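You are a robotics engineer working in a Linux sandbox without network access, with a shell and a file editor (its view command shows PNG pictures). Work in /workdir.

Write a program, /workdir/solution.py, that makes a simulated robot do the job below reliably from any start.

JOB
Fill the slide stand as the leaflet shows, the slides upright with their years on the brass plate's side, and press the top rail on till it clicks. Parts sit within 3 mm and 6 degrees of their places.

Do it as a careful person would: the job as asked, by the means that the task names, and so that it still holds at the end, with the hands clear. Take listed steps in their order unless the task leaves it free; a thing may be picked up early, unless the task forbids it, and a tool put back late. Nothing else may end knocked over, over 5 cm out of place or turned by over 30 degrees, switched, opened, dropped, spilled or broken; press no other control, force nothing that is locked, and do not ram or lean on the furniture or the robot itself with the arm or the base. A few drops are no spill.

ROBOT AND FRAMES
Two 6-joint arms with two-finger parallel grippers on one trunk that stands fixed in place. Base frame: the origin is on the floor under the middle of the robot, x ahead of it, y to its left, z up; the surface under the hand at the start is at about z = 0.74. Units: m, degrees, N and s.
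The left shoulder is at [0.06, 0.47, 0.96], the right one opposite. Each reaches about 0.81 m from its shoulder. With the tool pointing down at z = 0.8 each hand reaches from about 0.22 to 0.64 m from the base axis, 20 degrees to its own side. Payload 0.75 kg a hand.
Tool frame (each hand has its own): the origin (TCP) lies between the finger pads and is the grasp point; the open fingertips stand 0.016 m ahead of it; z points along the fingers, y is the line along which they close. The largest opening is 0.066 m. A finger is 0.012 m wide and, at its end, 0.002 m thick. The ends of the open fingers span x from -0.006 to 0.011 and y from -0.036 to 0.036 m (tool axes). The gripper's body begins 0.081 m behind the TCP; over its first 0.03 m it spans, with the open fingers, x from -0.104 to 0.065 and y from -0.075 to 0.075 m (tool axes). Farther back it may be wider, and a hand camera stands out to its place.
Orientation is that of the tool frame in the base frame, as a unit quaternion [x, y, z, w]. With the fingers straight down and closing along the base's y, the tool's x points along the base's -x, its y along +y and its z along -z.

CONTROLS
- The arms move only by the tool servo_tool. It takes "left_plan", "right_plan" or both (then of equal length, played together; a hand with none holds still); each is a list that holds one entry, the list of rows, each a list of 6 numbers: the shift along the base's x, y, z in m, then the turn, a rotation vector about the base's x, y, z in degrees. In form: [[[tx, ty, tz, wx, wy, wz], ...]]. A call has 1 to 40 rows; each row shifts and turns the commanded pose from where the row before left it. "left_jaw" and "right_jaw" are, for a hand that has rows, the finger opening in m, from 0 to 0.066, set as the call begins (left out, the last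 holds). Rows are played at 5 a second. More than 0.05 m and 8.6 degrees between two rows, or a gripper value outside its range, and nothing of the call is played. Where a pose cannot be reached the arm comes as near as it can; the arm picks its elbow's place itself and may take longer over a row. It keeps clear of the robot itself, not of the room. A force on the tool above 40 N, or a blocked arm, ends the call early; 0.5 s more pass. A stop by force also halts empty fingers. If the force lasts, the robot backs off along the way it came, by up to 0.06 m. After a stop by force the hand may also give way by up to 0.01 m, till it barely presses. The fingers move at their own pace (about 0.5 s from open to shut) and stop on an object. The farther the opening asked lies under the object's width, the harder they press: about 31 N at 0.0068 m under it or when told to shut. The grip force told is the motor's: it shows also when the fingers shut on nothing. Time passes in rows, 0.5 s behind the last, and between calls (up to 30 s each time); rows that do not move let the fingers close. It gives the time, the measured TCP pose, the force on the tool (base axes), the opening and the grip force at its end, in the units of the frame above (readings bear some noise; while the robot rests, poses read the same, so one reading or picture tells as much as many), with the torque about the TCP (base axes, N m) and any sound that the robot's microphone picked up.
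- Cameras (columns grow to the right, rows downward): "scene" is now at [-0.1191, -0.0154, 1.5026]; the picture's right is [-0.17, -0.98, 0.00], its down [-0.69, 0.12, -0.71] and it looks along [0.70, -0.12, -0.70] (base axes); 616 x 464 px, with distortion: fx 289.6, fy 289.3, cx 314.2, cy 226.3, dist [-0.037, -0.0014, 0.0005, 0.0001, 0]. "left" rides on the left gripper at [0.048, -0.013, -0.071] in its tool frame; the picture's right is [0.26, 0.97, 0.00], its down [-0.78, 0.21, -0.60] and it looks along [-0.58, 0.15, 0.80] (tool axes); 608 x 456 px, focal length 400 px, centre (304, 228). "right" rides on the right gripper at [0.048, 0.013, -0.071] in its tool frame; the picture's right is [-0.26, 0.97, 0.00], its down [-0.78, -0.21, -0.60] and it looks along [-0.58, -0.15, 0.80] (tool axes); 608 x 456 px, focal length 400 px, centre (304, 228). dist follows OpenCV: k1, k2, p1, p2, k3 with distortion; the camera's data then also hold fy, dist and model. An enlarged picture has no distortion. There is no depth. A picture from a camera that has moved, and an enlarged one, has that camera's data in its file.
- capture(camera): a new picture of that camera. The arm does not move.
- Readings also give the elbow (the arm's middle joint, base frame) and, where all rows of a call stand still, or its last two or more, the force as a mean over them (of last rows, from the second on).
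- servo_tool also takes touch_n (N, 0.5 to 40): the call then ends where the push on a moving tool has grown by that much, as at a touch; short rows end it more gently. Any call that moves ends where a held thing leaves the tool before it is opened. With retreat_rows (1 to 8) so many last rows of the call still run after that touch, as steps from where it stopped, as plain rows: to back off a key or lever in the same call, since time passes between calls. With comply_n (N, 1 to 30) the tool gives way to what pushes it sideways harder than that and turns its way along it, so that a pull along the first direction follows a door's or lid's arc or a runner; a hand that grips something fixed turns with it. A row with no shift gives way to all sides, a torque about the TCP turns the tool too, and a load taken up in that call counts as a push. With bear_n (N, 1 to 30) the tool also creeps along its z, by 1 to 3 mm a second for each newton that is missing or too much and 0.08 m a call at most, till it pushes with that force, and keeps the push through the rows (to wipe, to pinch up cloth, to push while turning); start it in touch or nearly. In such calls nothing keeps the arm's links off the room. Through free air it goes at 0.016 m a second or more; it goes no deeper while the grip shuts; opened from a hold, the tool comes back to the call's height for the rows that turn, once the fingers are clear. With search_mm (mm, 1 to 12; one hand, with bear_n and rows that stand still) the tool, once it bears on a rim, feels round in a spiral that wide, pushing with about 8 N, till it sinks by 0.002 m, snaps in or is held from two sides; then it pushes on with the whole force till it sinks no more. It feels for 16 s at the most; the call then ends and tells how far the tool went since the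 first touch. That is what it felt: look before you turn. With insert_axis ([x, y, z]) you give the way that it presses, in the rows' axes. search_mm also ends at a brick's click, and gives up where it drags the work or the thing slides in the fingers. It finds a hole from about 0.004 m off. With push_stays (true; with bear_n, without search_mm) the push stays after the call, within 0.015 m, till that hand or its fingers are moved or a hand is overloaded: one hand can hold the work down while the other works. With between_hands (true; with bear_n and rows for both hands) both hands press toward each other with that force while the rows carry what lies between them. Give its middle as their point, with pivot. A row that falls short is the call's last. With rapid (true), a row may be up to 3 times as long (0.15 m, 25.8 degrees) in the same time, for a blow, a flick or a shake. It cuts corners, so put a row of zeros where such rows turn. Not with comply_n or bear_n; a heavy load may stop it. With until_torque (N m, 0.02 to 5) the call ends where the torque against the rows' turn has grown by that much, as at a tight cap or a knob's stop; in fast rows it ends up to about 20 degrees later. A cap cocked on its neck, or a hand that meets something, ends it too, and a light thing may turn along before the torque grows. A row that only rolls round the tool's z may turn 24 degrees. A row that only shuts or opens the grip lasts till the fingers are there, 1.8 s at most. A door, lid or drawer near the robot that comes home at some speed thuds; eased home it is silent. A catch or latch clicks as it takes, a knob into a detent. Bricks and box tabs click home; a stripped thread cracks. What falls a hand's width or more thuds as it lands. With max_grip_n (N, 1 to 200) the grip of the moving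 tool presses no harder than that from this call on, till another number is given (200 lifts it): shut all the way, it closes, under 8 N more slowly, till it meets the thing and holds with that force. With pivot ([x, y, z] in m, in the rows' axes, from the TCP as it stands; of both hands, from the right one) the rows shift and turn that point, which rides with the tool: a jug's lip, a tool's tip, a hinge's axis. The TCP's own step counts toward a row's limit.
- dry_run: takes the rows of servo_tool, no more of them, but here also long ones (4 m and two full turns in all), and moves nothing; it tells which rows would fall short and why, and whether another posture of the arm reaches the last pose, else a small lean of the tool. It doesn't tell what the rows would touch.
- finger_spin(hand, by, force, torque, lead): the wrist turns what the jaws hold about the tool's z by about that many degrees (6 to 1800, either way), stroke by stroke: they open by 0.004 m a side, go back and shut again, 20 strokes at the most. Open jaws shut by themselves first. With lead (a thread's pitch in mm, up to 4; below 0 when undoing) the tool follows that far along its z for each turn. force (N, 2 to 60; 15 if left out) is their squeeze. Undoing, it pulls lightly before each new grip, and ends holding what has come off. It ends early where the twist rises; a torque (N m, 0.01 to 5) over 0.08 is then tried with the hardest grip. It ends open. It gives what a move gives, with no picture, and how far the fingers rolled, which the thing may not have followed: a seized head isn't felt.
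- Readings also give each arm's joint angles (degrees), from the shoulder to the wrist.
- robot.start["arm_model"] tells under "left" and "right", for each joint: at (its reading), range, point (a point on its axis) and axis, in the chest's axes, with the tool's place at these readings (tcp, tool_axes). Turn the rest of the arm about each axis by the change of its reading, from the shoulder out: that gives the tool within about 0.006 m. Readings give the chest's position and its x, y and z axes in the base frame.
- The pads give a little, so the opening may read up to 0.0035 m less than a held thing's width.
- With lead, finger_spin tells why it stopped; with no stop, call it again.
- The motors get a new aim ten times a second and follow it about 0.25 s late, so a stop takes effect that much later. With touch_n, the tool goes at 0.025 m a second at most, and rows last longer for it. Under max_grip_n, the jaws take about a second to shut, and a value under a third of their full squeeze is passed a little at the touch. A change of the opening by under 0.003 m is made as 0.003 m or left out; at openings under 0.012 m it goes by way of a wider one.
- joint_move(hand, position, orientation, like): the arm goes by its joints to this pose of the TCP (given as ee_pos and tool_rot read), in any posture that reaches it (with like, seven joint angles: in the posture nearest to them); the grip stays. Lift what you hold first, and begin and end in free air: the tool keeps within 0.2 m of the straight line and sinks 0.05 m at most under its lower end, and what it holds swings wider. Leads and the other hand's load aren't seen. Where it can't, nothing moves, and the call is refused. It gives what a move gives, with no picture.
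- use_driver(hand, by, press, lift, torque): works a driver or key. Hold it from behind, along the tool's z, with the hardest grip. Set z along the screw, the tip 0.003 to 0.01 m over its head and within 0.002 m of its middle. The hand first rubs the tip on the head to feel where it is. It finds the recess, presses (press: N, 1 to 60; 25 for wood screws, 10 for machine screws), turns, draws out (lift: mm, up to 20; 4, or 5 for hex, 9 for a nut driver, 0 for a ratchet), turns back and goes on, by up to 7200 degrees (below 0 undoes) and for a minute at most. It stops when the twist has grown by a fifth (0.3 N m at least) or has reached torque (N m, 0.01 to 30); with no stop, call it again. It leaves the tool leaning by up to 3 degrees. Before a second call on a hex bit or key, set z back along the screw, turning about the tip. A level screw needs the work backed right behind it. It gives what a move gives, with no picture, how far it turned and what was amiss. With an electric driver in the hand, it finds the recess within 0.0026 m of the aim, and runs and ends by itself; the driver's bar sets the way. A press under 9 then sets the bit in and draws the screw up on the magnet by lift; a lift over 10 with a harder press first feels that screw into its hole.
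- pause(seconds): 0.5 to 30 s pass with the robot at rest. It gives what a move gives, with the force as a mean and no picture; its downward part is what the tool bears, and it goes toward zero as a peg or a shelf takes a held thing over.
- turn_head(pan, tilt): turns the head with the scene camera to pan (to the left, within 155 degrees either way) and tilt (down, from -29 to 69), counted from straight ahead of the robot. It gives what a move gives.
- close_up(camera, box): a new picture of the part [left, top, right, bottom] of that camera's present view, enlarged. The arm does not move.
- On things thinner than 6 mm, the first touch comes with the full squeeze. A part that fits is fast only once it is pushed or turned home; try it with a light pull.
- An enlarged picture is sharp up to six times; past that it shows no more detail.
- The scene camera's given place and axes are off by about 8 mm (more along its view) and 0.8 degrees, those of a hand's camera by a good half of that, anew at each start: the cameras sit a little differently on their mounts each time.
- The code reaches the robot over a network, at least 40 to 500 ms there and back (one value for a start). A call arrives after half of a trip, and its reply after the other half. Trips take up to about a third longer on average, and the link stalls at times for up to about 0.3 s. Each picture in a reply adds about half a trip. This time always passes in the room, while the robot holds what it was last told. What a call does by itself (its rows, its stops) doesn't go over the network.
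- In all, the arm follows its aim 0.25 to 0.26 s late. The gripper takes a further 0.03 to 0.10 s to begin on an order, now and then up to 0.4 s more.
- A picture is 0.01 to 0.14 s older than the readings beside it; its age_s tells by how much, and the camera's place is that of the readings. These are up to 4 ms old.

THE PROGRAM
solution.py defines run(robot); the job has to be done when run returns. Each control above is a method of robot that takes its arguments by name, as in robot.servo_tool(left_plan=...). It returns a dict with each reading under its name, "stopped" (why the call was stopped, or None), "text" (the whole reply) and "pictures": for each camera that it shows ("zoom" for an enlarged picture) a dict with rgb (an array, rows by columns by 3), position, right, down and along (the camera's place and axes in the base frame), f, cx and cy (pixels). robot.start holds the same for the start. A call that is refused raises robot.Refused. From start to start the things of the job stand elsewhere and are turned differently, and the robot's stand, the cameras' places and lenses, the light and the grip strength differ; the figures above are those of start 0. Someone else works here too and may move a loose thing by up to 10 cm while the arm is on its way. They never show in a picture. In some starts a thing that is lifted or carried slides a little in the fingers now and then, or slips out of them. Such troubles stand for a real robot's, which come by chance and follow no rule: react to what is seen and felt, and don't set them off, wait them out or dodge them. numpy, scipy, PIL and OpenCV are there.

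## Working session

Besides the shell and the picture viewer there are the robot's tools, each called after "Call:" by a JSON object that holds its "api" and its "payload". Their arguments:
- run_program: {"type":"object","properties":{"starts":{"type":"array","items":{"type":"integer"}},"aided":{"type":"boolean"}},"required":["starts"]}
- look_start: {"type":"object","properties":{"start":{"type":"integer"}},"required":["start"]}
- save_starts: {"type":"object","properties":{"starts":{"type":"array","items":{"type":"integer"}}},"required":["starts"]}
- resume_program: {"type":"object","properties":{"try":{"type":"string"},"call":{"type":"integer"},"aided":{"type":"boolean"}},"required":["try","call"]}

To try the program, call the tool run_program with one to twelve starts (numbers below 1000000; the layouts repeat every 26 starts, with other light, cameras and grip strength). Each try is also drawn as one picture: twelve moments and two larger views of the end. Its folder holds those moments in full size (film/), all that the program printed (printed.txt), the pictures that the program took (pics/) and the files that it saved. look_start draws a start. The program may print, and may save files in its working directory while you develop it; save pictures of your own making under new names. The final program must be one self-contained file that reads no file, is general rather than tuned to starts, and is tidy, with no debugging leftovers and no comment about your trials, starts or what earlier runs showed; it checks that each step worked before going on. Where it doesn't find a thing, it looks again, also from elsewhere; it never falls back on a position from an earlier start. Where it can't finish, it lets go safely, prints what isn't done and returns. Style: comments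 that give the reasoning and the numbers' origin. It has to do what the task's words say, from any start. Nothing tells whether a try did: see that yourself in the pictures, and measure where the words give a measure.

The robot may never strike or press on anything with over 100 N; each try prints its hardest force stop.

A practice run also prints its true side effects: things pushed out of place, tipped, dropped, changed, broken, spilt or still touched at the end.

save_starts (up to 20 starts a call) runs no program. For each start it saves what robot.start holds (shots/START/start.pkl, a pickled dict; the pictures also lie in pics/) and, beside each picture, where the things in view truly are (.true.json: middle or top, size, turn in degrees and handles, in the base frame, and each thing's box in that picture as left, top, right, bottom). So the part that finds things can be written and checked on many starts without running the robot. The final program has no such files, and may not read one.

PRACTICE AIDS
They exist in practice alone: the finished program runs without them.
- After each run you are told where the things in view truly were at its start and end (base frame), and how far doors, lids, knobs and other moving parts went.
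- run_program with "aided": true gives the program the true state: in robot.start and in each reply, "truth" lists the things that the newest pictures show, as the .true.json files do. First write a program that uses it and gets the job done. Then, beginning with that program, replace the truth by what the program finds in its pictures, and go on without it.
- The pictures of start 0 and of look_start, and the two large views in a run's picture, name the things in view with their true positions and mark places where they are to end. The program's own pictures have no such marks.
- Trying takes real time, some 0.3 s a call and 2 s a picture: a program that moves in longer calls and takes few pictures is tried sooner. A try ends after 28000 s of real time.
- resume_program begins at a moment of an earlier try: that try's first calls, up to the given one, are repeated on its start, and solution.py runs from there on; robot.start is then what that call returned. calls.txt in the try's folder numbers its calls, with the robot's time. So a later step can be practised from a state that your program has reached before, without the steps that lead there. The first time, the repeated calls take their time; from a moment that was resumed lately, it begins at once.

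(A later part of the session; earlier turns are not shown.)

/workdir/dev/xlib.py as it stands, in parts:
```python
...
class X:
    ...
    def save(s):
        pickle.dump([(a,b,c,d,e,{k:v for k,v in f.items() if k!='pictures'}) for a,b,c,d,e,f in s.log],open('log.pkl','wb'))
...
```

View /workdir/runs/051_start294/film/03_76s.png

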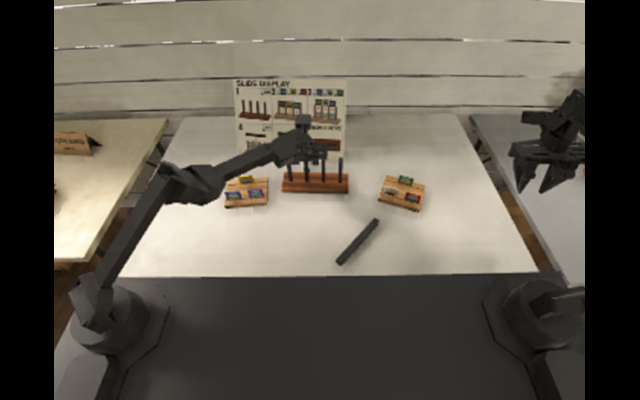

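```bash
cd /workdir; python3 -c "
from PIL import Image
a=Image.open('runs/051_start294/pics/048_left.png');b=Image.open('runs/051_start294/pics/051_left.png')
c=Image.new('RGB',(a.width*2,a.height));c.paste(a,(0,0));c.paste(b,(a.width,0));c.save('pics/s.png')"; grep -n "^def \|^class \|    def " solution.py
```

```text
36:def pose(R=np.eye(3), p=(0, 0, 0)):
42:def shift(x=0.0, y=0.0, z=0.0):
46:def turn(axis, degrees):
54:def carry(T, points):
58:def gap(A, B):
63:def nudge(T, d):
68:def yaw_of(T):
72:def lean_of(T):
76:def wrap(degrees):
80:def on_table(x, y, yaw):
89:def flattened(T):
93:def spread(mm, degrees):
110:class Part:
113:    def __init__(self, corners, stuff):
127:    def hit(self, origin, rays):
137:def block(x, y, z, stuff, radius=0.0):
145:def stand_parts():
158:def finger_parts(opening):
166:def slide_parts(colour):
183:class Thing:
186:    def __init__(self, name, parts, T, bulk=()):
200:def colour_cast(rgb):
208:class View:
211:    def __init__(self, picture, cast, T=None):
228:    def project(self, points):
232:    def rays(self, pixels):
236:    def hide(self, thing, margin=4):
244:    def at(self, image, pixels):
250:    def shows(self, pixels):
255:    def likeness(self, stuff):
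272:    def edge_map(self, stuff, direction):
291:def camera_pose(picture):
296:def first_hit(view, things, rays):
309:def outline(view, things, others=(), step=5.0, border=0):
349:def edge_offsets(view, pixels, normals, stuffs, reach):
370:class Fit:
374:    def __init__(self, views, things, others, frame, sigma, start=np.zeros(6)):
380:    def motion(self):
384:    def share(self):
388:    def support(self):
392:    def score(self):
395:    def good(self, share=0.5, points=30):
398:    def refine(self, reaches=(6, 4, 3, 2, 2)):
426:def fit_near(views, things, others, frame, sigma):
430:def fit_wide(view, things, others, frame, sigma, guesses=60):
442:        def seen(d, points):
470:def slid_along(fit, bar):
481:def fit_either(view, things, others, frame, near, far):
504:class Trouble(Exception):
508:class Dropped(Trouble):
509:    def __init__(self, thing):
514:def posture(side, T):
529:def tool_pose(side, q):
536:def slack(side, T):
549:def joints(side, T):
556:def route(side, A, B, step, degrees=7.5):
567:def at_height(T, z):
571:def fingertip_height(T, opening):
575:def swing(side, A, B):
584:class Link:
587:    def __init__(self, robot):
590:    def call(self, control, **arguments):
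598:class Arm:
603:    def __init__(self, link, side):
616:    def reading(self, name):
620:    def read(self):
623:    def error(self, T):
634:    def true(self):
639:    def learn(self, true):
643:    def to_reading(self, T):
646:    def slack(self, T):
654:    def lead(self, q):
662:    def play(self, readings, jaw=None, touching=False, **options):
701:    def resume(self):
706:    def grip(self, jaw, **options):
710:    def carry_off(self, thing):
714:    def bringing(self, target):
722:    def glide(self, *targets, step=0.035, **options):
728:    def move_by(self, x=0.0, y=0.0, z=0.0, step=0.01, **options):
731:    def travel(self, *targets, **options):
739:    def relax(self):
744:    def give(self):
751:    def press(self, is_done):
762:    def park(self):
775:    def settle(self, target, within=0.001, **options):
785:    def feel_down(self):
797:    def feel_table(self):
805:    def fingers(self, tool):
808:    def look(self):
814:    def find_mount(self):
827:    def locate(self, view, things, others=(), mm=7.0, degrees=3.0):
860:def slide_grip(tilt):
867:def top_grip(x, z, spin, tilt, roll=0):
874:def top_grips(xs, z, spins, tilts, rolls=(0,)):
889:def clearance(T, points, things):
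900:def body_clearance(T, things):
905:def hand_clearance(T, other):
911:def rail_gap(rail, stand):
917:def finger_clearance(T, opening, things):
923:class Floor:
927:    def __init__(self, thing, obstacles, grips, arms):
952:    def where(self, point):
957:    def room(self, thing, obstacles, pixel=0.002):
973:    def way(self, penalty):
1002:def lattice(xs, ys, zs):
1006:def rim(x, y, z):
1023:def surfaces(view):
1038:def likely_places(view, pattern, count, margin=40):
1062:def fit_on_table(view, model, T, tilt):
1076:def levelling(eye, poses):
1090:def grounded(eye, T):
1095:def sample(view, image, thing, points, others=()):
1103:def frame_points(side):
1110:def colour_match(view, T, colour, others):
1118:def plate_side(view, stand, others):
1133:def year_contrast(view, slide):
1140:def shows_hollow(view, rail):
1149:class Lookout:
1152:    def __init__(self, link, arm=None):
1160:    def zoom(self, points):
1174:    def search(self, models, found, lenience):
1212:def back_off(T, distance):
1218:def taking_slack(arm, T):
1223:def same_way(T, before):
1228:class Job:
1229:    def __init__(self, robot):
1246:    def group(self, thing):
1252:    def relocate(self, thing, T):
1257:    def carrier(self, thing):
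1262:    def free_arms(self):
1266:    def rail_lies(self):
1269:    def obstacles(self, *but):
1272:    def around(self, *but):
1279:    def other(self, arm):
1282:    def lookouts(self, known):
1295:    def find(self, models):
1307:    def survey(self):
1334:    def find_slides(self, poses, views):
1353:    def find_plate(self, view):
1370:    def sight(self, arm, thing, mm=7.0, degrees=3.0, view=None):
1386:    def vantages(self, arm, point, azimuths, distances, tilts):
1398:    def vantage(self, *arguments):
1404:    def approach(self, arm, thing, target):
1412:    def seize(self, arm, thing, G):
1427:    def let_go(self, arm):
1432:    def put_down(self, arm):
1443:    def grips_on(self, thing):
1451:    def shove(self, thing, penalty, is_done):
1468:    def next_leg(self, thing, penalty):
1487:    def twisting_leg(self):
1503:    def drag(self, arm, thing, path, G):
1523:    def slide_options(self, colour, stand):
1539:    def cap_reach(self, arm, G, stand):
1545:    def ease(self, stand, names):
1547:        def spares(name):
1558:    def bring_stand(self, name):
1561:        def penalty(P):
1584:    def fetch_slide(self, colour):
1609:    def sight_slide(self, arm, target, mm=2.5, degrees=1.0):
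1625:    def feed(self, arm, mouth):
1649:    def sits(self, arm, colour):
1659:    def fill(self, colour):
1678:    def capping_options(self, stand):
1687:    def capping_merits(self, options, rail, stand):
1699:    def ready_rail(self, path):
1701:        def gap_to_path(P):
1704:        def ease(P):
1707:        def penalty(P):
1713:        def is_done(T):
1727:    def fetch_rail(self):
1746:    def pass_rail(self, giver, G):
1769:    def find_room(self, arm):
1777:    def free_rail(self):
1802:    def views_around(self, watcher, tilts):
1822:    def sight_rail(self, arm):
1838:    def cap(self):
1857:    def seat_rail(self, arm, cap):
1875:    def put_back(self):
1877:        def misses(P):
1888:    def withdraw(self):
1899:    def persist(self, step, *arguments, tries=6):
1919:    def stand_down(self):
1928:def run(robot):
```

View /workdir/pics/s.png

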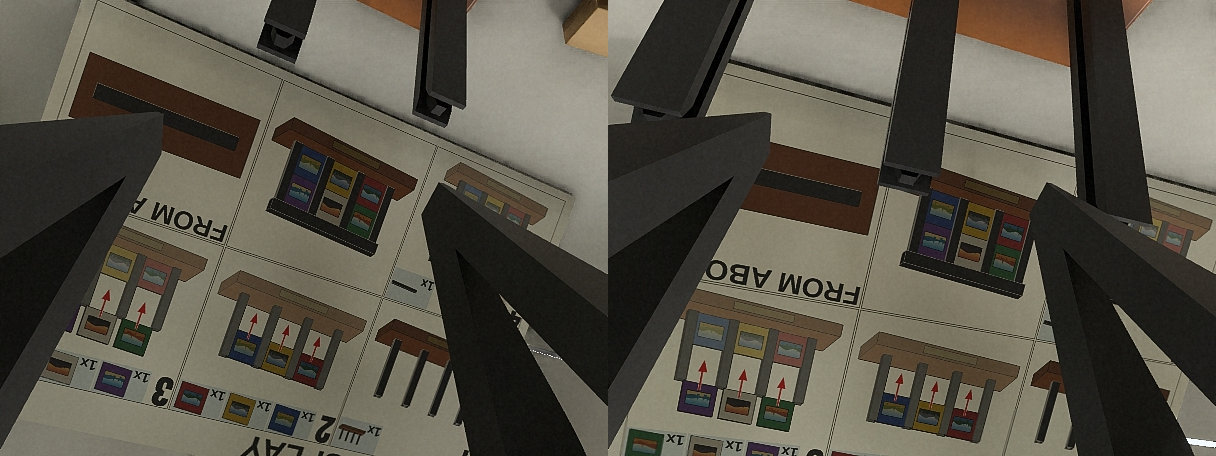

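```bash
cd /workdir; sed -n 584,858p solution.py
```

```text
class Link:
    """The robot and its newest readings."""

    def __init__(self, robot):
        self.robot, self.now, self.clicks = robot, robot.start, 0

    def call(self, control, **arguments):
        reply = getattr(self.robot, control)(**arguments)
        if "left_ee_pos" in reply:
            self.now = reply
        self.clicks += bool(re.search("heard:.*(snap|click)", reply["text"]))
        return reply


class Arm:
    """One arm. Three poses of its tool are kept apart: the commanded one, the one the motors
    read (joint friction lies between the two), and the true one, which only the camera shows.
    All targets given to the methods are true poses."""

    def __init__(self, link, side):
        self.link, self.side = link, side
        self.sense = np.zeros(6)                            # which way each joint last moved
        self.resume()
        self.errors = []                                    # (reading, true pose less reading)
        self.worst_error = 0.04                             # the head's 25 mm and its own 15 mm
        self.load = self.held = self.span = None            # what it carries, its pose in the hand, its width
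        self.source = None                                  # where the hand took it
        picture = link.now["pictures"][side]
        self.mount = inv(self.read) @ camera_pose(picture)
        self.cast = colour_cast(picture["rgb"])
        self.home = pose(DOWN, (0.28, 0.44 * np.sign(SHOULDER[side][1]), 1.06))

    def reading(self, name):
        return self.link.now[f"{self.side}_{name}"]

    @property
    def read(self):
        return pose(Rotation.from_quat(self.reading("tool_rot")).as_matrix(), self.reading("ee_pos"))

    def error(self, T):
        """True pose less reading near T, from the looks taken so far: near and recent ones
        count most. Unseen errors are taken to be zero."""
        total, weights = np.zeros(6), 1e-5
        for age, (where, error) in enumerate(reversed(self.errors)):
            d = gap(T, nudge(where, error))
            weight = 0.7 ** min(age, 6) / (0.03 + norm(d[:3]) / 0.05 + norm(d[3:]) / 0.4) ** 3
            total, weights = total + weight * error, weights + weight
        return total / weights

    @property
    def true(self):
        if self.errors and np.array_equal(self.errors[-1][0], self.read):
            return nudge(*self.errors[-1])
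        return nudge(self.read, self.error(nudge(self.read, self.error(self.read))))

    def learn(self, true):
        self.errors = [e for e in self.errors if not np.array_equal(e[0], self.read)]
        self.errors.append((self.read, gap(true, self.read)))

    def to_reading(self, T):
        return nudge(T, -self.error(T))

    def slack(self, T):
        """As slack(), for true poses that lie close together."""
        error = self.error(np.reshape(T, (-1, 4, 4))[0])
        read = np.array(T)
        read[..., :3, :3] = Rotation.from_rotvec(-error[3:]).as_matrix() @ read[..., :3, :3]
        read[..., :3, 3] -= error[:3]
        return slack(self.side, read)

    def lead(self, q):
        """The command at which the joints come to rest at q. Each stops short on the side it
        came from; the shoulder's friction and sag grow with the arm's reach. (Degrees, measured
        by stepping the joints to and fro.)"""
        reach = UPPER_ARM * np.sin(np.radians(q[1] + UPPER_ARM_BEND)) + FOREARM * np.sin(np.radians(q[1] + q[2]))
        friction = np.array([0.1, 0.15 + 1.35 * reach, 0.45, 0.18, 0.25, 0.1])
        return tool_pose(self.side, q + friction * self.sense + [0, 1.3 - 3.7 * reach, 0.15, 0, -0.9, 0])

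    def play(self, readings, jaw=None, touching=False, **options):
        """Leads the tool through these poses, as they are to be read; without any it holds still.
        A stop that was not asked for is trouble."""
        rows, q = [], posture(self.side, self.aim)[1]
        for k, T in enumerate(readings):
            before, q = q, joints(self.side, T)
            self.sense = np.clip(self.sense + (q - before) / 0.1, -1, 1)
            # A first row takes up the friction, so that all joints set off together.
            for command in [self.lead(before)] * (k == 0) + [self.lead(q)]:
                d = gap(command, self.command)
                n = int(max(norm(d[:3]) / 0.049, np.degrees(norm(d[3:])) / 8.5)) + 1
                rows += [[*(d[:3] / n).tolist(), *np.degrees(d[3:] / n).tolist()]] * n
                self.command = command
        if jaw is not None:
            options[self.side + "_jaw"] = float(jaw)
        rows = rows or [[0.0] * 6] * 3
        for first in range(0, len(rows), 40):
            reply = self.link.call("servo_tool", **{self.side + "_plan": [rows[first:first + 40]]}, **options)
            if self.load and self.reading("width") < self.span - 0.003:
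                lost, self.load = self.load, None
                self.resume()
                raise Dropped(lost)
            if reply["stopped"]:
                self.resume()
                if "touch_n" in options:
                    return reply
                raise Trouble(f"the {self.side} arm was stopped: {reply['stopped']}")
            if "out of reach" in reply["text"]:     # the robot has then cut the command short
                self.resume()
                if norm(gap(self.read, tool_pose(self.side, q)) / spread(25, 10)) > 1:
                    raise Trouble(f"the {self.side} arm fell short of its aim")
                return reply
        if touching:
            self.aim = readings[-1] if readings else self.aim
        elif readings:      # a third of each miss is noise, which must not be chased
            self.aim = self.read
            self.command = nudge(self.command, 0.7 * gap(self.lead(posture(self.side, self.aim)[1]), self.command))
        return reply

    def resume(self):
        """Takes the command to be where the tool stands."""
        self.aim = self.read
        self.command = self.lead(posture(self.side, self.aim)[1])

    def grip(self, jaw, **options):
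        self.play([], jaw, **options)
        return self.reading("width")

    def carry_off(self, thing):
        self.load, self.held, self.span = thing, inv(self.true) @ thing.T, self.reading("width")
        self.source = self.true

    def bringing(self, target):
        """The tool pose that brings the load to the target. A tilt of about a degree is left as it
        is: the wrist's backlash would swallow the turn and shift the tool instead."""
        load = self.true @ self.held
        d = gap(target, load)
        d[3:5] *= norm(d[3:5]) > np.radians(1.1)
        return nudge(load, d) @ inv(self.held)

    def glide(self, *targets, step=0.035, **options):
        poses = [self.aim]
        for T in targets:
            poses += route(self.side, poses[-1], self.to_reading(T), step)
        return self.play(poses[1:], **options)

    def move_by(self, x=0.0, y=0.0, z=0.0, step=0.01, **options):
        return self.play(route(self.side, self.aim, shift(x, y, z) @ self.aim, step), **options)

    def travel(self, *targets, **options):
        """Up to the clear height, across by way of the targets, and down to the last."""
        targets = [self.to_reading(T) for T in targets]
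        above = [at_height(T, max(T[2, 3], CLEAR)) for T in (self.aim, *targets)]
        across = [T for A, B in zip(above, above[1:]) for T in swing(self.side, A, B)]
        self.play(route(self.side, self.aim, above[0], 0.035) + across
                  + route(self.side, above[-1], targets[-1], 0.035), **options)

    def relax(self):
        """Brings the command to where the tool stands, so that it neither pushes nor pulls."""
        self.aim, self.sense = self.read, np.zeros(6)
        self.play([self.aim], touching=True)

    def give(self):
        """The joints are springs: so far must the command be moved for the tool to lift with 1 N
        and to do nothing else. (A command that is merely higher also pulls sideways.)"""
        q = posture(self.side, self.read)[1]
        J = np.array([gap(tool_pose(self.side, q + e), self.read) for e in 0.1 * np.eye(6)]).T / np.radians(0.1)
        return J @ (J[2] / STIFFNESS)

    def press(self, is_done):
        """Pushes straight down, harder and harder till is_done(), and lets up again."""
        start, give, trim = self.read, self.give(), np.zeros(6)
        for force in range(4, 37, 3):
            if is_done() or self.reading("force")[2] > 33:      # the robot stops at 40 N
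                break
            self.play(route(self.side, self.aim, nudge(start, trim - force * give), 0.004), touching=True)
            trim[:2] -= gap(self.read, start)[:2]
        self.play(route(self.side, self.aim, at_height(start, self.read[2, 3]), 0.008), touching=True)
        return is_done()

    def park(self):
        if norm(self.read[:3, 3] - self.home[:3, 3]) > 0.04:
            try:
                self.travel(self.home)
            except Trouble:
                # The robot may find a way of its own: up first, and the next time home.
                T = self.home if self.read[2, 3] > CLEAR - 0.03 else at_height(self.read, CLEAR)
                self.link.call("joint_move", hand=self.side, position=T[:3, 3].tolist(),
                               orientation=Rotation.from_matrix(T[:3, :3]).as_quat().tolist(),
                               like=list(self.reading("joint angles")))
                self.resume()
                raise

    def settle(self, target, within=0.001, **options):
        """Moves slowly to the target, and again while the reading is off it."""
        wanted = self.to_reading(target)
        for _ in range(3):
            self.play(route(self.side, self.aim, wanted, 0.012), **options)
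            miss = gap(wanted, self.read)
            if norm(miss[:2]) < within and abs(miss[2]) < 2 * within:
                break
        return miss

    def feel_down(self):
        """Lowers the hand in small steps till it meets something. Friction alone can leave the
        hand behind or raise the force, but not both."""
        forces = []
        for _ in range(13):
            self.move_by(z=-0.004, step=0.004, touching=True)
            forces.append(self.reading("force")[2])
            behind, rise = self.read[2, 3] - self.aim[2, 3], forces[-1] - forces[0]
            if behind > 0.002 and rise > 9 or behind > 0.004 and rise > 4 or behind > 0.011:
                return
        raise Trouble("the table is not felt")

    def feel_table(self):
        """Touches the table with a fingertip, which tells the hand's true height."""
        self.feel_down()
        height = fingertip_height(self.true, self.reading("width"))
        if height > 0.014:      # the camera tells the height to 10 mm
            raise Trouble("the hand meets something above the table")
        self.learn(shift(z=-height) @ self.true)

    def fingers(self, tool):
        return Thing("fingers", finger_parts(self.reading("width")), tool)

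    def look(self):
        picture = self.link.call("capture", camera=self.side)["pictures"][self.side]
        view = View(picture, self.cast, self.true @ self.mount)
        view.hide(self.fingers(self.true))
        return view

    def find_mount(self):
        """The camera sits up to 12 mm off its given place; the fingers' outline shows where."""
        view = self.look()
        view.T, view.free[:] = self.mount, 1
        fingers, sigma = [self.fingers(np.eye(4))], spread([4, 4, 7], 0.25)
        fits = [fit_wide(view, fingers, [], self.mount, sigma)]
        fits += [Fit([view], fingers, [], self.mount, sigma, [0, 0, z, 0, 0, 0]).refine((30, 20, 10, 6, 3, 2))
                 for z in (-0.012, 0, 0.012)]
        fit = max(fits, key=lambda f: f.score)
        if fit.good(0.7):
            self.mount = inv(fit.motion) @ self.mount
        return fit.good(0.7)

    def locate(self, view, things, others=(), mm=7.0, degrees=3.0):
        """Fits the things in the hand camera's view and learns from that where the hand truly
        is. Returns the fit, or None if the things are not where they should be."""
        tool, bar = self.true, things[0].name == "rail"
        # A plain bar shows neither its roll nor its distance well. Roll and height are therefore
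        # held nearly fixed; the height is read to 4 mm, while the head places things to 11 mm.
        frame, free = pose(things[0].T[:3, :3], tool[:3, 3]), np.array([1, 1, 0.4, 0.1, 1, 1]) if bar else 1
        fit = fit_either(view, things, others, frame, free * spread(mm, degrees), free * spread([11, 11, 5], 3))
        if bar:
            fit = slid_along(fit, things[0].T)
        true = inv(fit.motion) @ tool
        if not fit.good(0.4 if things[0].parts is FALLEN_RAIL else 0.5, 20 if bar else 30):
            return None
        if norm(gap(true, self.read)[:3]) > self.worst_error:
            self.worst_error += 0.005       # most likely the things have moved, but not every time
            return None
        self.learn(true)
        view.T = self.true @ self.mount
        return fit


# --------------------------------------------------------------------------------------
# Grips (the tool's pose in the frame of the thing), and ways across the table
# --------------------------------------------------------------------------------------
STAND_BULK = [(0.12, 0.045, BASE_TOP), (0.1, 0.011, POST_TOP + RAIL_TOP - RAIL_SKIRT)]
RAIL_BULK = [(0.1, 0.011, RAIL_TOP)]
HOLDER_BULK = [(0.072, 0.06, 0.018), (0.064, 0.037, 0.008 + SIDE)]      # the wood, and the slides in it
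# The underside of the gripper's body, as the task gives it.
BODY = np.array([(x, y, -0.081) for x in np.linspace(-0.104, 0.065, 7) for y in np.linspace(-0.075, 0.075, 7)])
# The free table top: its front edge is at x = 0.19, and the leaflet stands behind x = 0.75.
ROOM = np.array([[0.2, -0.52], [0.74, 0.52]])
```

```bash
cd /workdir; sed -n 1368,1583p solution.py; sed -n 1870,1937p solution.py
```

```text
        self.plate_found = True

    def sight(self, arm, thing, mm=7.0, degrees=3.0, view=None):
        """One picture that tells the arm where it is relative to the thing."""
        view = view or arm.look()
        things, others = self.group(thing), self.around(thing)
        fit = arm.locate(view, things, others, mm, degrees)
        if fit and thing is self.stand and not fit.good(0.85):
            # Had it been pushed along by one post's pitch, most of the outline would still fit.
            for x in (-PITCH, PITCH):
                moved = [Thing(t.name, t.parts, thing.T @ shift(x) @ inv(thing.T) @ t.T) for t in things]
                rival = Fit([view], moved, others, thing.T, spread([2, 0.5, 0.5], 0.3)).refine((3, 2))
                if rival.support > fit.support + 10:
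                    raise Trouble("the stand is not where it was")
        if not fit:
            raise Trouble(f"the {thing.name} is not where it was")
        return view

    def vantages(self, arm, point, azimuths, distances, tilts):
        """Per azimuth, a tool pose that shows the point between the open fingers, and the room that
        the arm has there (up to 1 cm). The first distance and tilt with most room are taken."""
        poses = np.array([shift(*point) @ turn("z", azimuth + 90) @ turn("x", tilt) @ turn("z", 90) @ pose(DOWN)
                          @ shift(*-distance * arm.mount[:3, 2] - arm.mount[:3, 3])
                          for azimuth, distance, tilt in itertools.product(azimuths, distances, tilts)])
        room = np.min([arm.slack(poses), body_clearance(poses, self.obstacles()) - 0.02,
                       hand_clearance(poses, self.other(arm).true) - 0.02], axis=0).clip(max=0.01)
        index = np.arange(len(poses)).reshape(len(azimuths), -1)
        best = index[:, 0] + room[index].argmax(1)
        return poses[best], room[best]

    def vantage(self, *arguments):
        poses, room = self.vantages(*arguments)
        return poses[room.argmax()]

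    # ---- taking hold, and sliding things over the table --------------------------------

    def approach(self, arm, thing, target):
        """Comes to just above the target, with a look from afar and one from there."""
        self.other(arm).park()
        arm.travel(back_off(target, 0.075), jaw=OPEN)
        self.sight(arm, thing)
        arm.settle(back_off(target, 0.034), 0.003)
        return self.sight(arm, thing, 3, 1.5)

    def seize(self, arm, thing, G):
        """Takes the stand or the rail from above, with the jaws as wide open as there is room for."""
        target, others = thing.T @ G, self.obstacles(thing)
        view = self.approach(arm, thing, target)
        if thing is self.rail:      # one plain bar does not show well how far away it is
            opening = next((w for w in (OPEN, 0.054) if finger_clearance(target, w, others) > 0.008), NARROW)
            arm.settle(shift(z=0.022) @ target, 0.002, jaw=opening)
            arm.feel_table()
            arm.glide(target, step=0.005)
        else:
            arm.settle(target, 0.002, jaw=NARROW)
        if abs(arm.grip(0) - self.grips_on(thing)[1]) > 0.004:
            raise Trouble(f"the grip on the {thing.name} failed")
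        return view

    def let_go(self, arm):
        arm.load = None
        arm.grip(np.clip(arm.reading("width") + 0.012, 0.045, OPEN))
        arm.glide(back_off(arm.true, 0.055), step=0.015)

    def put_down(self, arm):
        """Sets what the hand carries, if anything, down at its source."""
        if arm.load:
            self.other(arm).park()
            arm.travel(shift(z=0.025) @ arm.source)
            arm.feel_down()
            arm.relax()
            arm.move_by(z=0.002)    # a fingertip on the table would jam as it opens
            arm.load.T = arm.source @ arm.held
            self.let_go(arm)

    def grips_on(self, thing):
        """The grips by which the stand or the rail can be slid, and the width between the jaws."""
        if thing is self.rail:
            return RAIL_GRIPS, RAIL_WIDTH
        if self.capped:
            return CAPPED_GRIPS, RAIL_WIDTH
        return POST_GRIPS if self.placed else BARE_POST_GRIPS, POST_WIDTH

    def shove(self, thing, penalty, is_done):
        """Slides a thing over the table, with as many fresh grips as the arms' reach calls for,
        towards where the penalty is least. Returns whether that is done."""
        for _ in range(8):
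            if is_done(thing.T):
                return True
            leg = self.next_leg(thing, penalty)
            if not leg and thing is self.rail and thing.T[0, 3] > 0.5:
                leg = self.twisting_leg()
            if not leg:
                break
            arm, G, path = leg
            self.seize(arm, thing, inv(thing.T) @ path[0] @ G)
            self.drag(arm, thing, path, G)
            self.survey()
        return is_done(thing.T)

    def next_leg(self, thing, penalty):
        """The arm and grip that get the thing farthest on its way, and its poses up to there."""
        others, grips, best = self.obstacles(thing), self.grips_on(thing)[0], (0, None)
        path = Floor(thing, others, grips, self.free_arms).way(penalty)
        if path is None:
            return None
        if thing is self.stand:
            # It may twist in the jaws; after under a quarter turn it is still plain which end is which.
            path = path[np.cumprod(np.abs(wrap(yaw_of(path) - yaw_of(thing.T))) < 80) > 0]
        for arm, (G, drawback) in itertools.product(self.free_arms, grips):
            T = path @ G
            room = np.minimum(arm.slack(T) - 0.006, body_clearance(T, others) - 0.015)
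            steps = int(np.cumprod(room > 0).sum())
            if (steps > 1 and taking_slack(arm, T[0]) > 0.006 and body_clearance(T[0], [thing]) > 0.015
                    and finger_clearance(T[0], NARROW, others) > 0.002):
                merit = (steps + 6 * (steps == len(path))) / (1 + 0.25 * drawback) + 100 * min(room[:steps].min(), 0.02)
                best = max(best, (merit, (arm, G, path[:steps])), key=lambda b: b[0])
        return best[1]

    def twisting_leg(self):
        """A hand gains reach by leaning along the rail. One that lies far off and crosswise is
        therefore taken askew: the shutting jaws turn it, and it is drawn 3 cm nearer."""
        others, best = self.obstacles(self.rail), (0, None)
        for arm, twist, (G, _) in itertools.product(self.free_arms, (-20, 20, -40, 40), RAIL_GRIPS):
            swept = [self.rail.T @ shift(G[0, 3]) @ turn("z", s * twist) @ shift(-G[0, 3]) for s in (0.5, 1)]
            way = (SHOULDER[arm.side] - (swept[1] @ G)[:3, 3])[:2]
            path = np.array([swept[1], shift(*0.03 * way / norm(way)) @ swept[1]])
            T, lying = path @ G, np.array([swept[0], *path])
            room = min(taking_slack(arm, T[0]) - 0.006, body_clearance(T, others).min() - 0.015,
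                       finger_clearance(T[0], OPEN, others) - 0.008,
                       clearance(lying, rim(0.1, 0.011, 0.005), others).min() - 0.003,
                       ROOM[1, 0] - (lying[:, 0, 3] + 0.1 * np.abs(lying[:, 0, 0])).max())
            best = max(best, (room, (arm, G, path)), key=lambda b: b[0])
        return best[1]

    def drag(self, arm, thing, path, G):
        if thing is self.stand and self.origin is None:
            self.origin = thing.T
        # The hand takes most of the weight (the stand's is 7 N), or friction would twist the
        # thing out of the jaws, but it leaves no height to fall.
        error, lift = gap(arm.true, arm.read), (5 if thing is self.stand else 2) * arm.give()[2]
        tools = [nudge(shift(z=lift) @ T @ G, -error) for T in path]
        poses = [arm.aim]
        for T in tools + [shift(z=-lift) @ tools[-1]]:
            # A nearly straight arm goes slowly, or its joints' friction reads as 40 N on the tool.
            poses += route(arm.side, poses[-1], T, 0.013 if posture(arm.side, T)[0] < 0.56 else 0.005, 4.5)
        try:
            arm.play(poses[1:], touching=True)
        finally:
            self.relocate(thing, flattened(nudge(arm.read, error) @ inv(G)))
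        arm.relax()
        self.let_go(arm)

    # ---- the work place ----------------------------------------------------------------

    def slide_options(self, colour, stand):
        """(arm, grip, spare reach) for each way to bring a slide to the stand at poses `stand`."""
        options, slide = [], self.slides[colour]
        entering = stand @ shift(z=0.02) @ MOUTH[colour]
        arm = self.carrier(slide)
        if arm:
            return [(arm, inv(arm.held), arm.slack(entering @ inv(arm.held)))]
        still = Thing("stand", STAND, on_table(0, 0, 0), STAND_BULK)
        for arm, G in itertools.product(self.arms, map(slide_grip, SLIDE_TILTS)):
            taking = slide.T @ G
            spare = arm.slack(np.array([taking, shift(z=0.025) @ taking])).min() + 0.015
            if spare > 0.015:
                spare = np.minimum(spare, arm.slack(entering @ G))
                options.append((arm, G, np.minimum(spare, body_clearance(still.T @ inv(stand) @ taking, [still]))))
        return options

    def cap_reach(self, arm, G, stand):
        """The spare reach for putting the rail, held by grip G, on the stand: one way round and
        the other. A hand that leans away from its shoulder leaves the other no room to watch."""
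        T = np.array([[shift(z=z) @ stand @ CAP @ way @ G for way in (np.eye(4), HALF_TURN)] for z in (0.035, 0)])
        return np.minimum(arm.slack(T), 0.04 - 0.1 * T[..., 1, 2] * np.sign(SHOULDER[arm.side][1])).min(0)

    def ease(self, stand, names):
        """The spare reach for the most awkward of these parts, with the stand at poses `stand`."""
        def spares(name):
            if name in self.slides:
                return [option[2] for option in self.slide_options(name, stand)]
            arm = self.carrier(self.rail)
            grips = [(arm, inv(arm.held))] if arm else [(a, top_grip(0, 0.009, 0, 0)) for a in self.arms]
            # Near the robot, and more so crosswise, the black rail would be seen against its dark platform.
            out = stand[..., 0, 3] - 0.3 - 0.05 * stand[..., 1, 0] ** 2
            return [np.minimum(self.cap_reach(a, G, stand).max(0), out) for a, G in grips]

        return np.min([np.max([np.full(stand.shape[:-2], -1.0)] + spares(name), axis=0) for name in names], axis=0)

    def bring_stand(self, name):
        """The two shoulders are 0.94 m apart, so the stand has to be close before the robot for
        both hands to reach into it. It is slid there, and the rail out of its way first."""
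        def penalty(P):
            cost = np.full(len(P), np.inf)
            near = (P[:, 0, 3] < 0.46) & (np.abs(P[:, 1, 3]) < 0.2)
            if near.any():
                cost[near] = 40 * np.maximum(0.035 - self.ease(P[near], to_do), 0)
            return cost

        in_hand = any(arm.load for arm in self.arms)
        to_do = [name] if in_hand else [c for c in COLOURS if c not in self.placed] + ["rail"]
        begun = self.placed or in_hand      # from then on, it is moved only if it has to be
        if self.ease(self.stand.T, [name]) > 0.008 if begun else self.ease(self.stand.T, to_do) > 0.02:
            return
        path = Floor(self.stand, self.holders, self.grips_on(self.stand)[0], self.free_arms).way(penalty)
        if path is None:
            raise Trouble("there is no room to bring the stand within reach")
        if self.rail_lies:
            self.ready_rail(path)
        self.shove(self.stand, penalty, lambda T: self.ease(T, to_do) > 0.02)
        if self.ease(self.stand.T, [name]) < 0.008:
            raise Trouble("the stand cannot be slid within reach")

    # ---- slides ------------------------------------------------------------------------

            off = self.sight_rail(arm)
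            if off[2] + 0.09 * abs(off[4]) < RAIL_SKIRT - 0.0015:
                return
        raise Trouble("the rail does not go over the posts")

    def put_back(self):
        """Slides the stand, by its rail if that is on, to where it stood."""
        def misses(P):
            return (norm(P[..., :2, 3] - self.origin[:2, 3], axis=-1) / 0.05,
                    np.abs(wrap(yaw_of(P) - yaw_of(self.origin))) / 30)

        # The task allows 5 cm and 30 degrees; 3 cm and 18 degrees leave room for what is mis-seen.
        if self.origin is not None:
            if not self.shove(self.stand, lambda P: 5 * np.hypot(*misses(P)), lambda T: max(misses(T)) < 0.6):
                raise Trouble("the stand cannot be slid back")

    # ---- setbacks ----------------------------------------------------------------------

    def withdraw(self):
        """After a setback: lets go of what is only being slid, and keeps what is being carried,
        unless it is the rail with an unknown face up."""
        for arm in self.arms:
            arm.resume()
            if arm.load is None and (arm.read[2, 3] < CLEAR - 0.03 or arm.reading("width") < 0.03):
                with suppress(Trouble):     # parking has another way out
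                    self.let_go(arm)
        if self.rail.parts is FALLEN_RAIL and self.carrier(self.rail):
            self.put_down(self.carrier(self.rail))

    def persist(self, step, *arguments, tries=6):
        """Does one step. After a setback the hands draw back and all is surveyed anew."""
        for attempt in range(tries):
            try:
                if self.in_doubt:
                    self.withdraw()
                    self.survey()
                    self.in_doubt = False
                step(*arguments)
                return True
            except (Trouble, self.link.robot.Refused) as trouble:
                print(f"Setback: {trouble}.")
                self.in_doubt = True
                if attempt % 2:     # a wrong look may have misled an arm as to its own error
                    for arm in self.arms:
                        arm.errors = []
                if isinstance(trouble, Dropped) and trouble.thing is self.rail:
                    self.rail.parts = FALLEN_RAIL
        return False

    def stand_down(self):
        """Takes anything still in a hand back to where it was picked up, and clears the hands."""
        for step in [self.withdraw] + [partial(do, arm) for do in (self.put_down, Arm.park) for arm in self.arms]:
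            try:
                step()
            except (Trouble, self.link.robot.Refused) as trouble:
                print(f"Setback: {trouble}.")


def run(robot):
    job = Job(robot)
    if all(job.persist(job.fill, colour) for colour in COLOURS):
        job.persist(job.cap, tries=12)
    job.stand_down()
    back = job.persist(job.put_back, tries=4)
    job.stand_down()
    undone = [f"the {c} slide is not in the stand" for c in COLOURS if c not in job.placed]
    undone += ["the rail is not on"] * (not job.capped) + ["the stand is not back where it stood"] * (not back)
    print(f"Not done: {'; '.join(undone)}." if undone else "The stand is filled and the rail has clicked on.")
```

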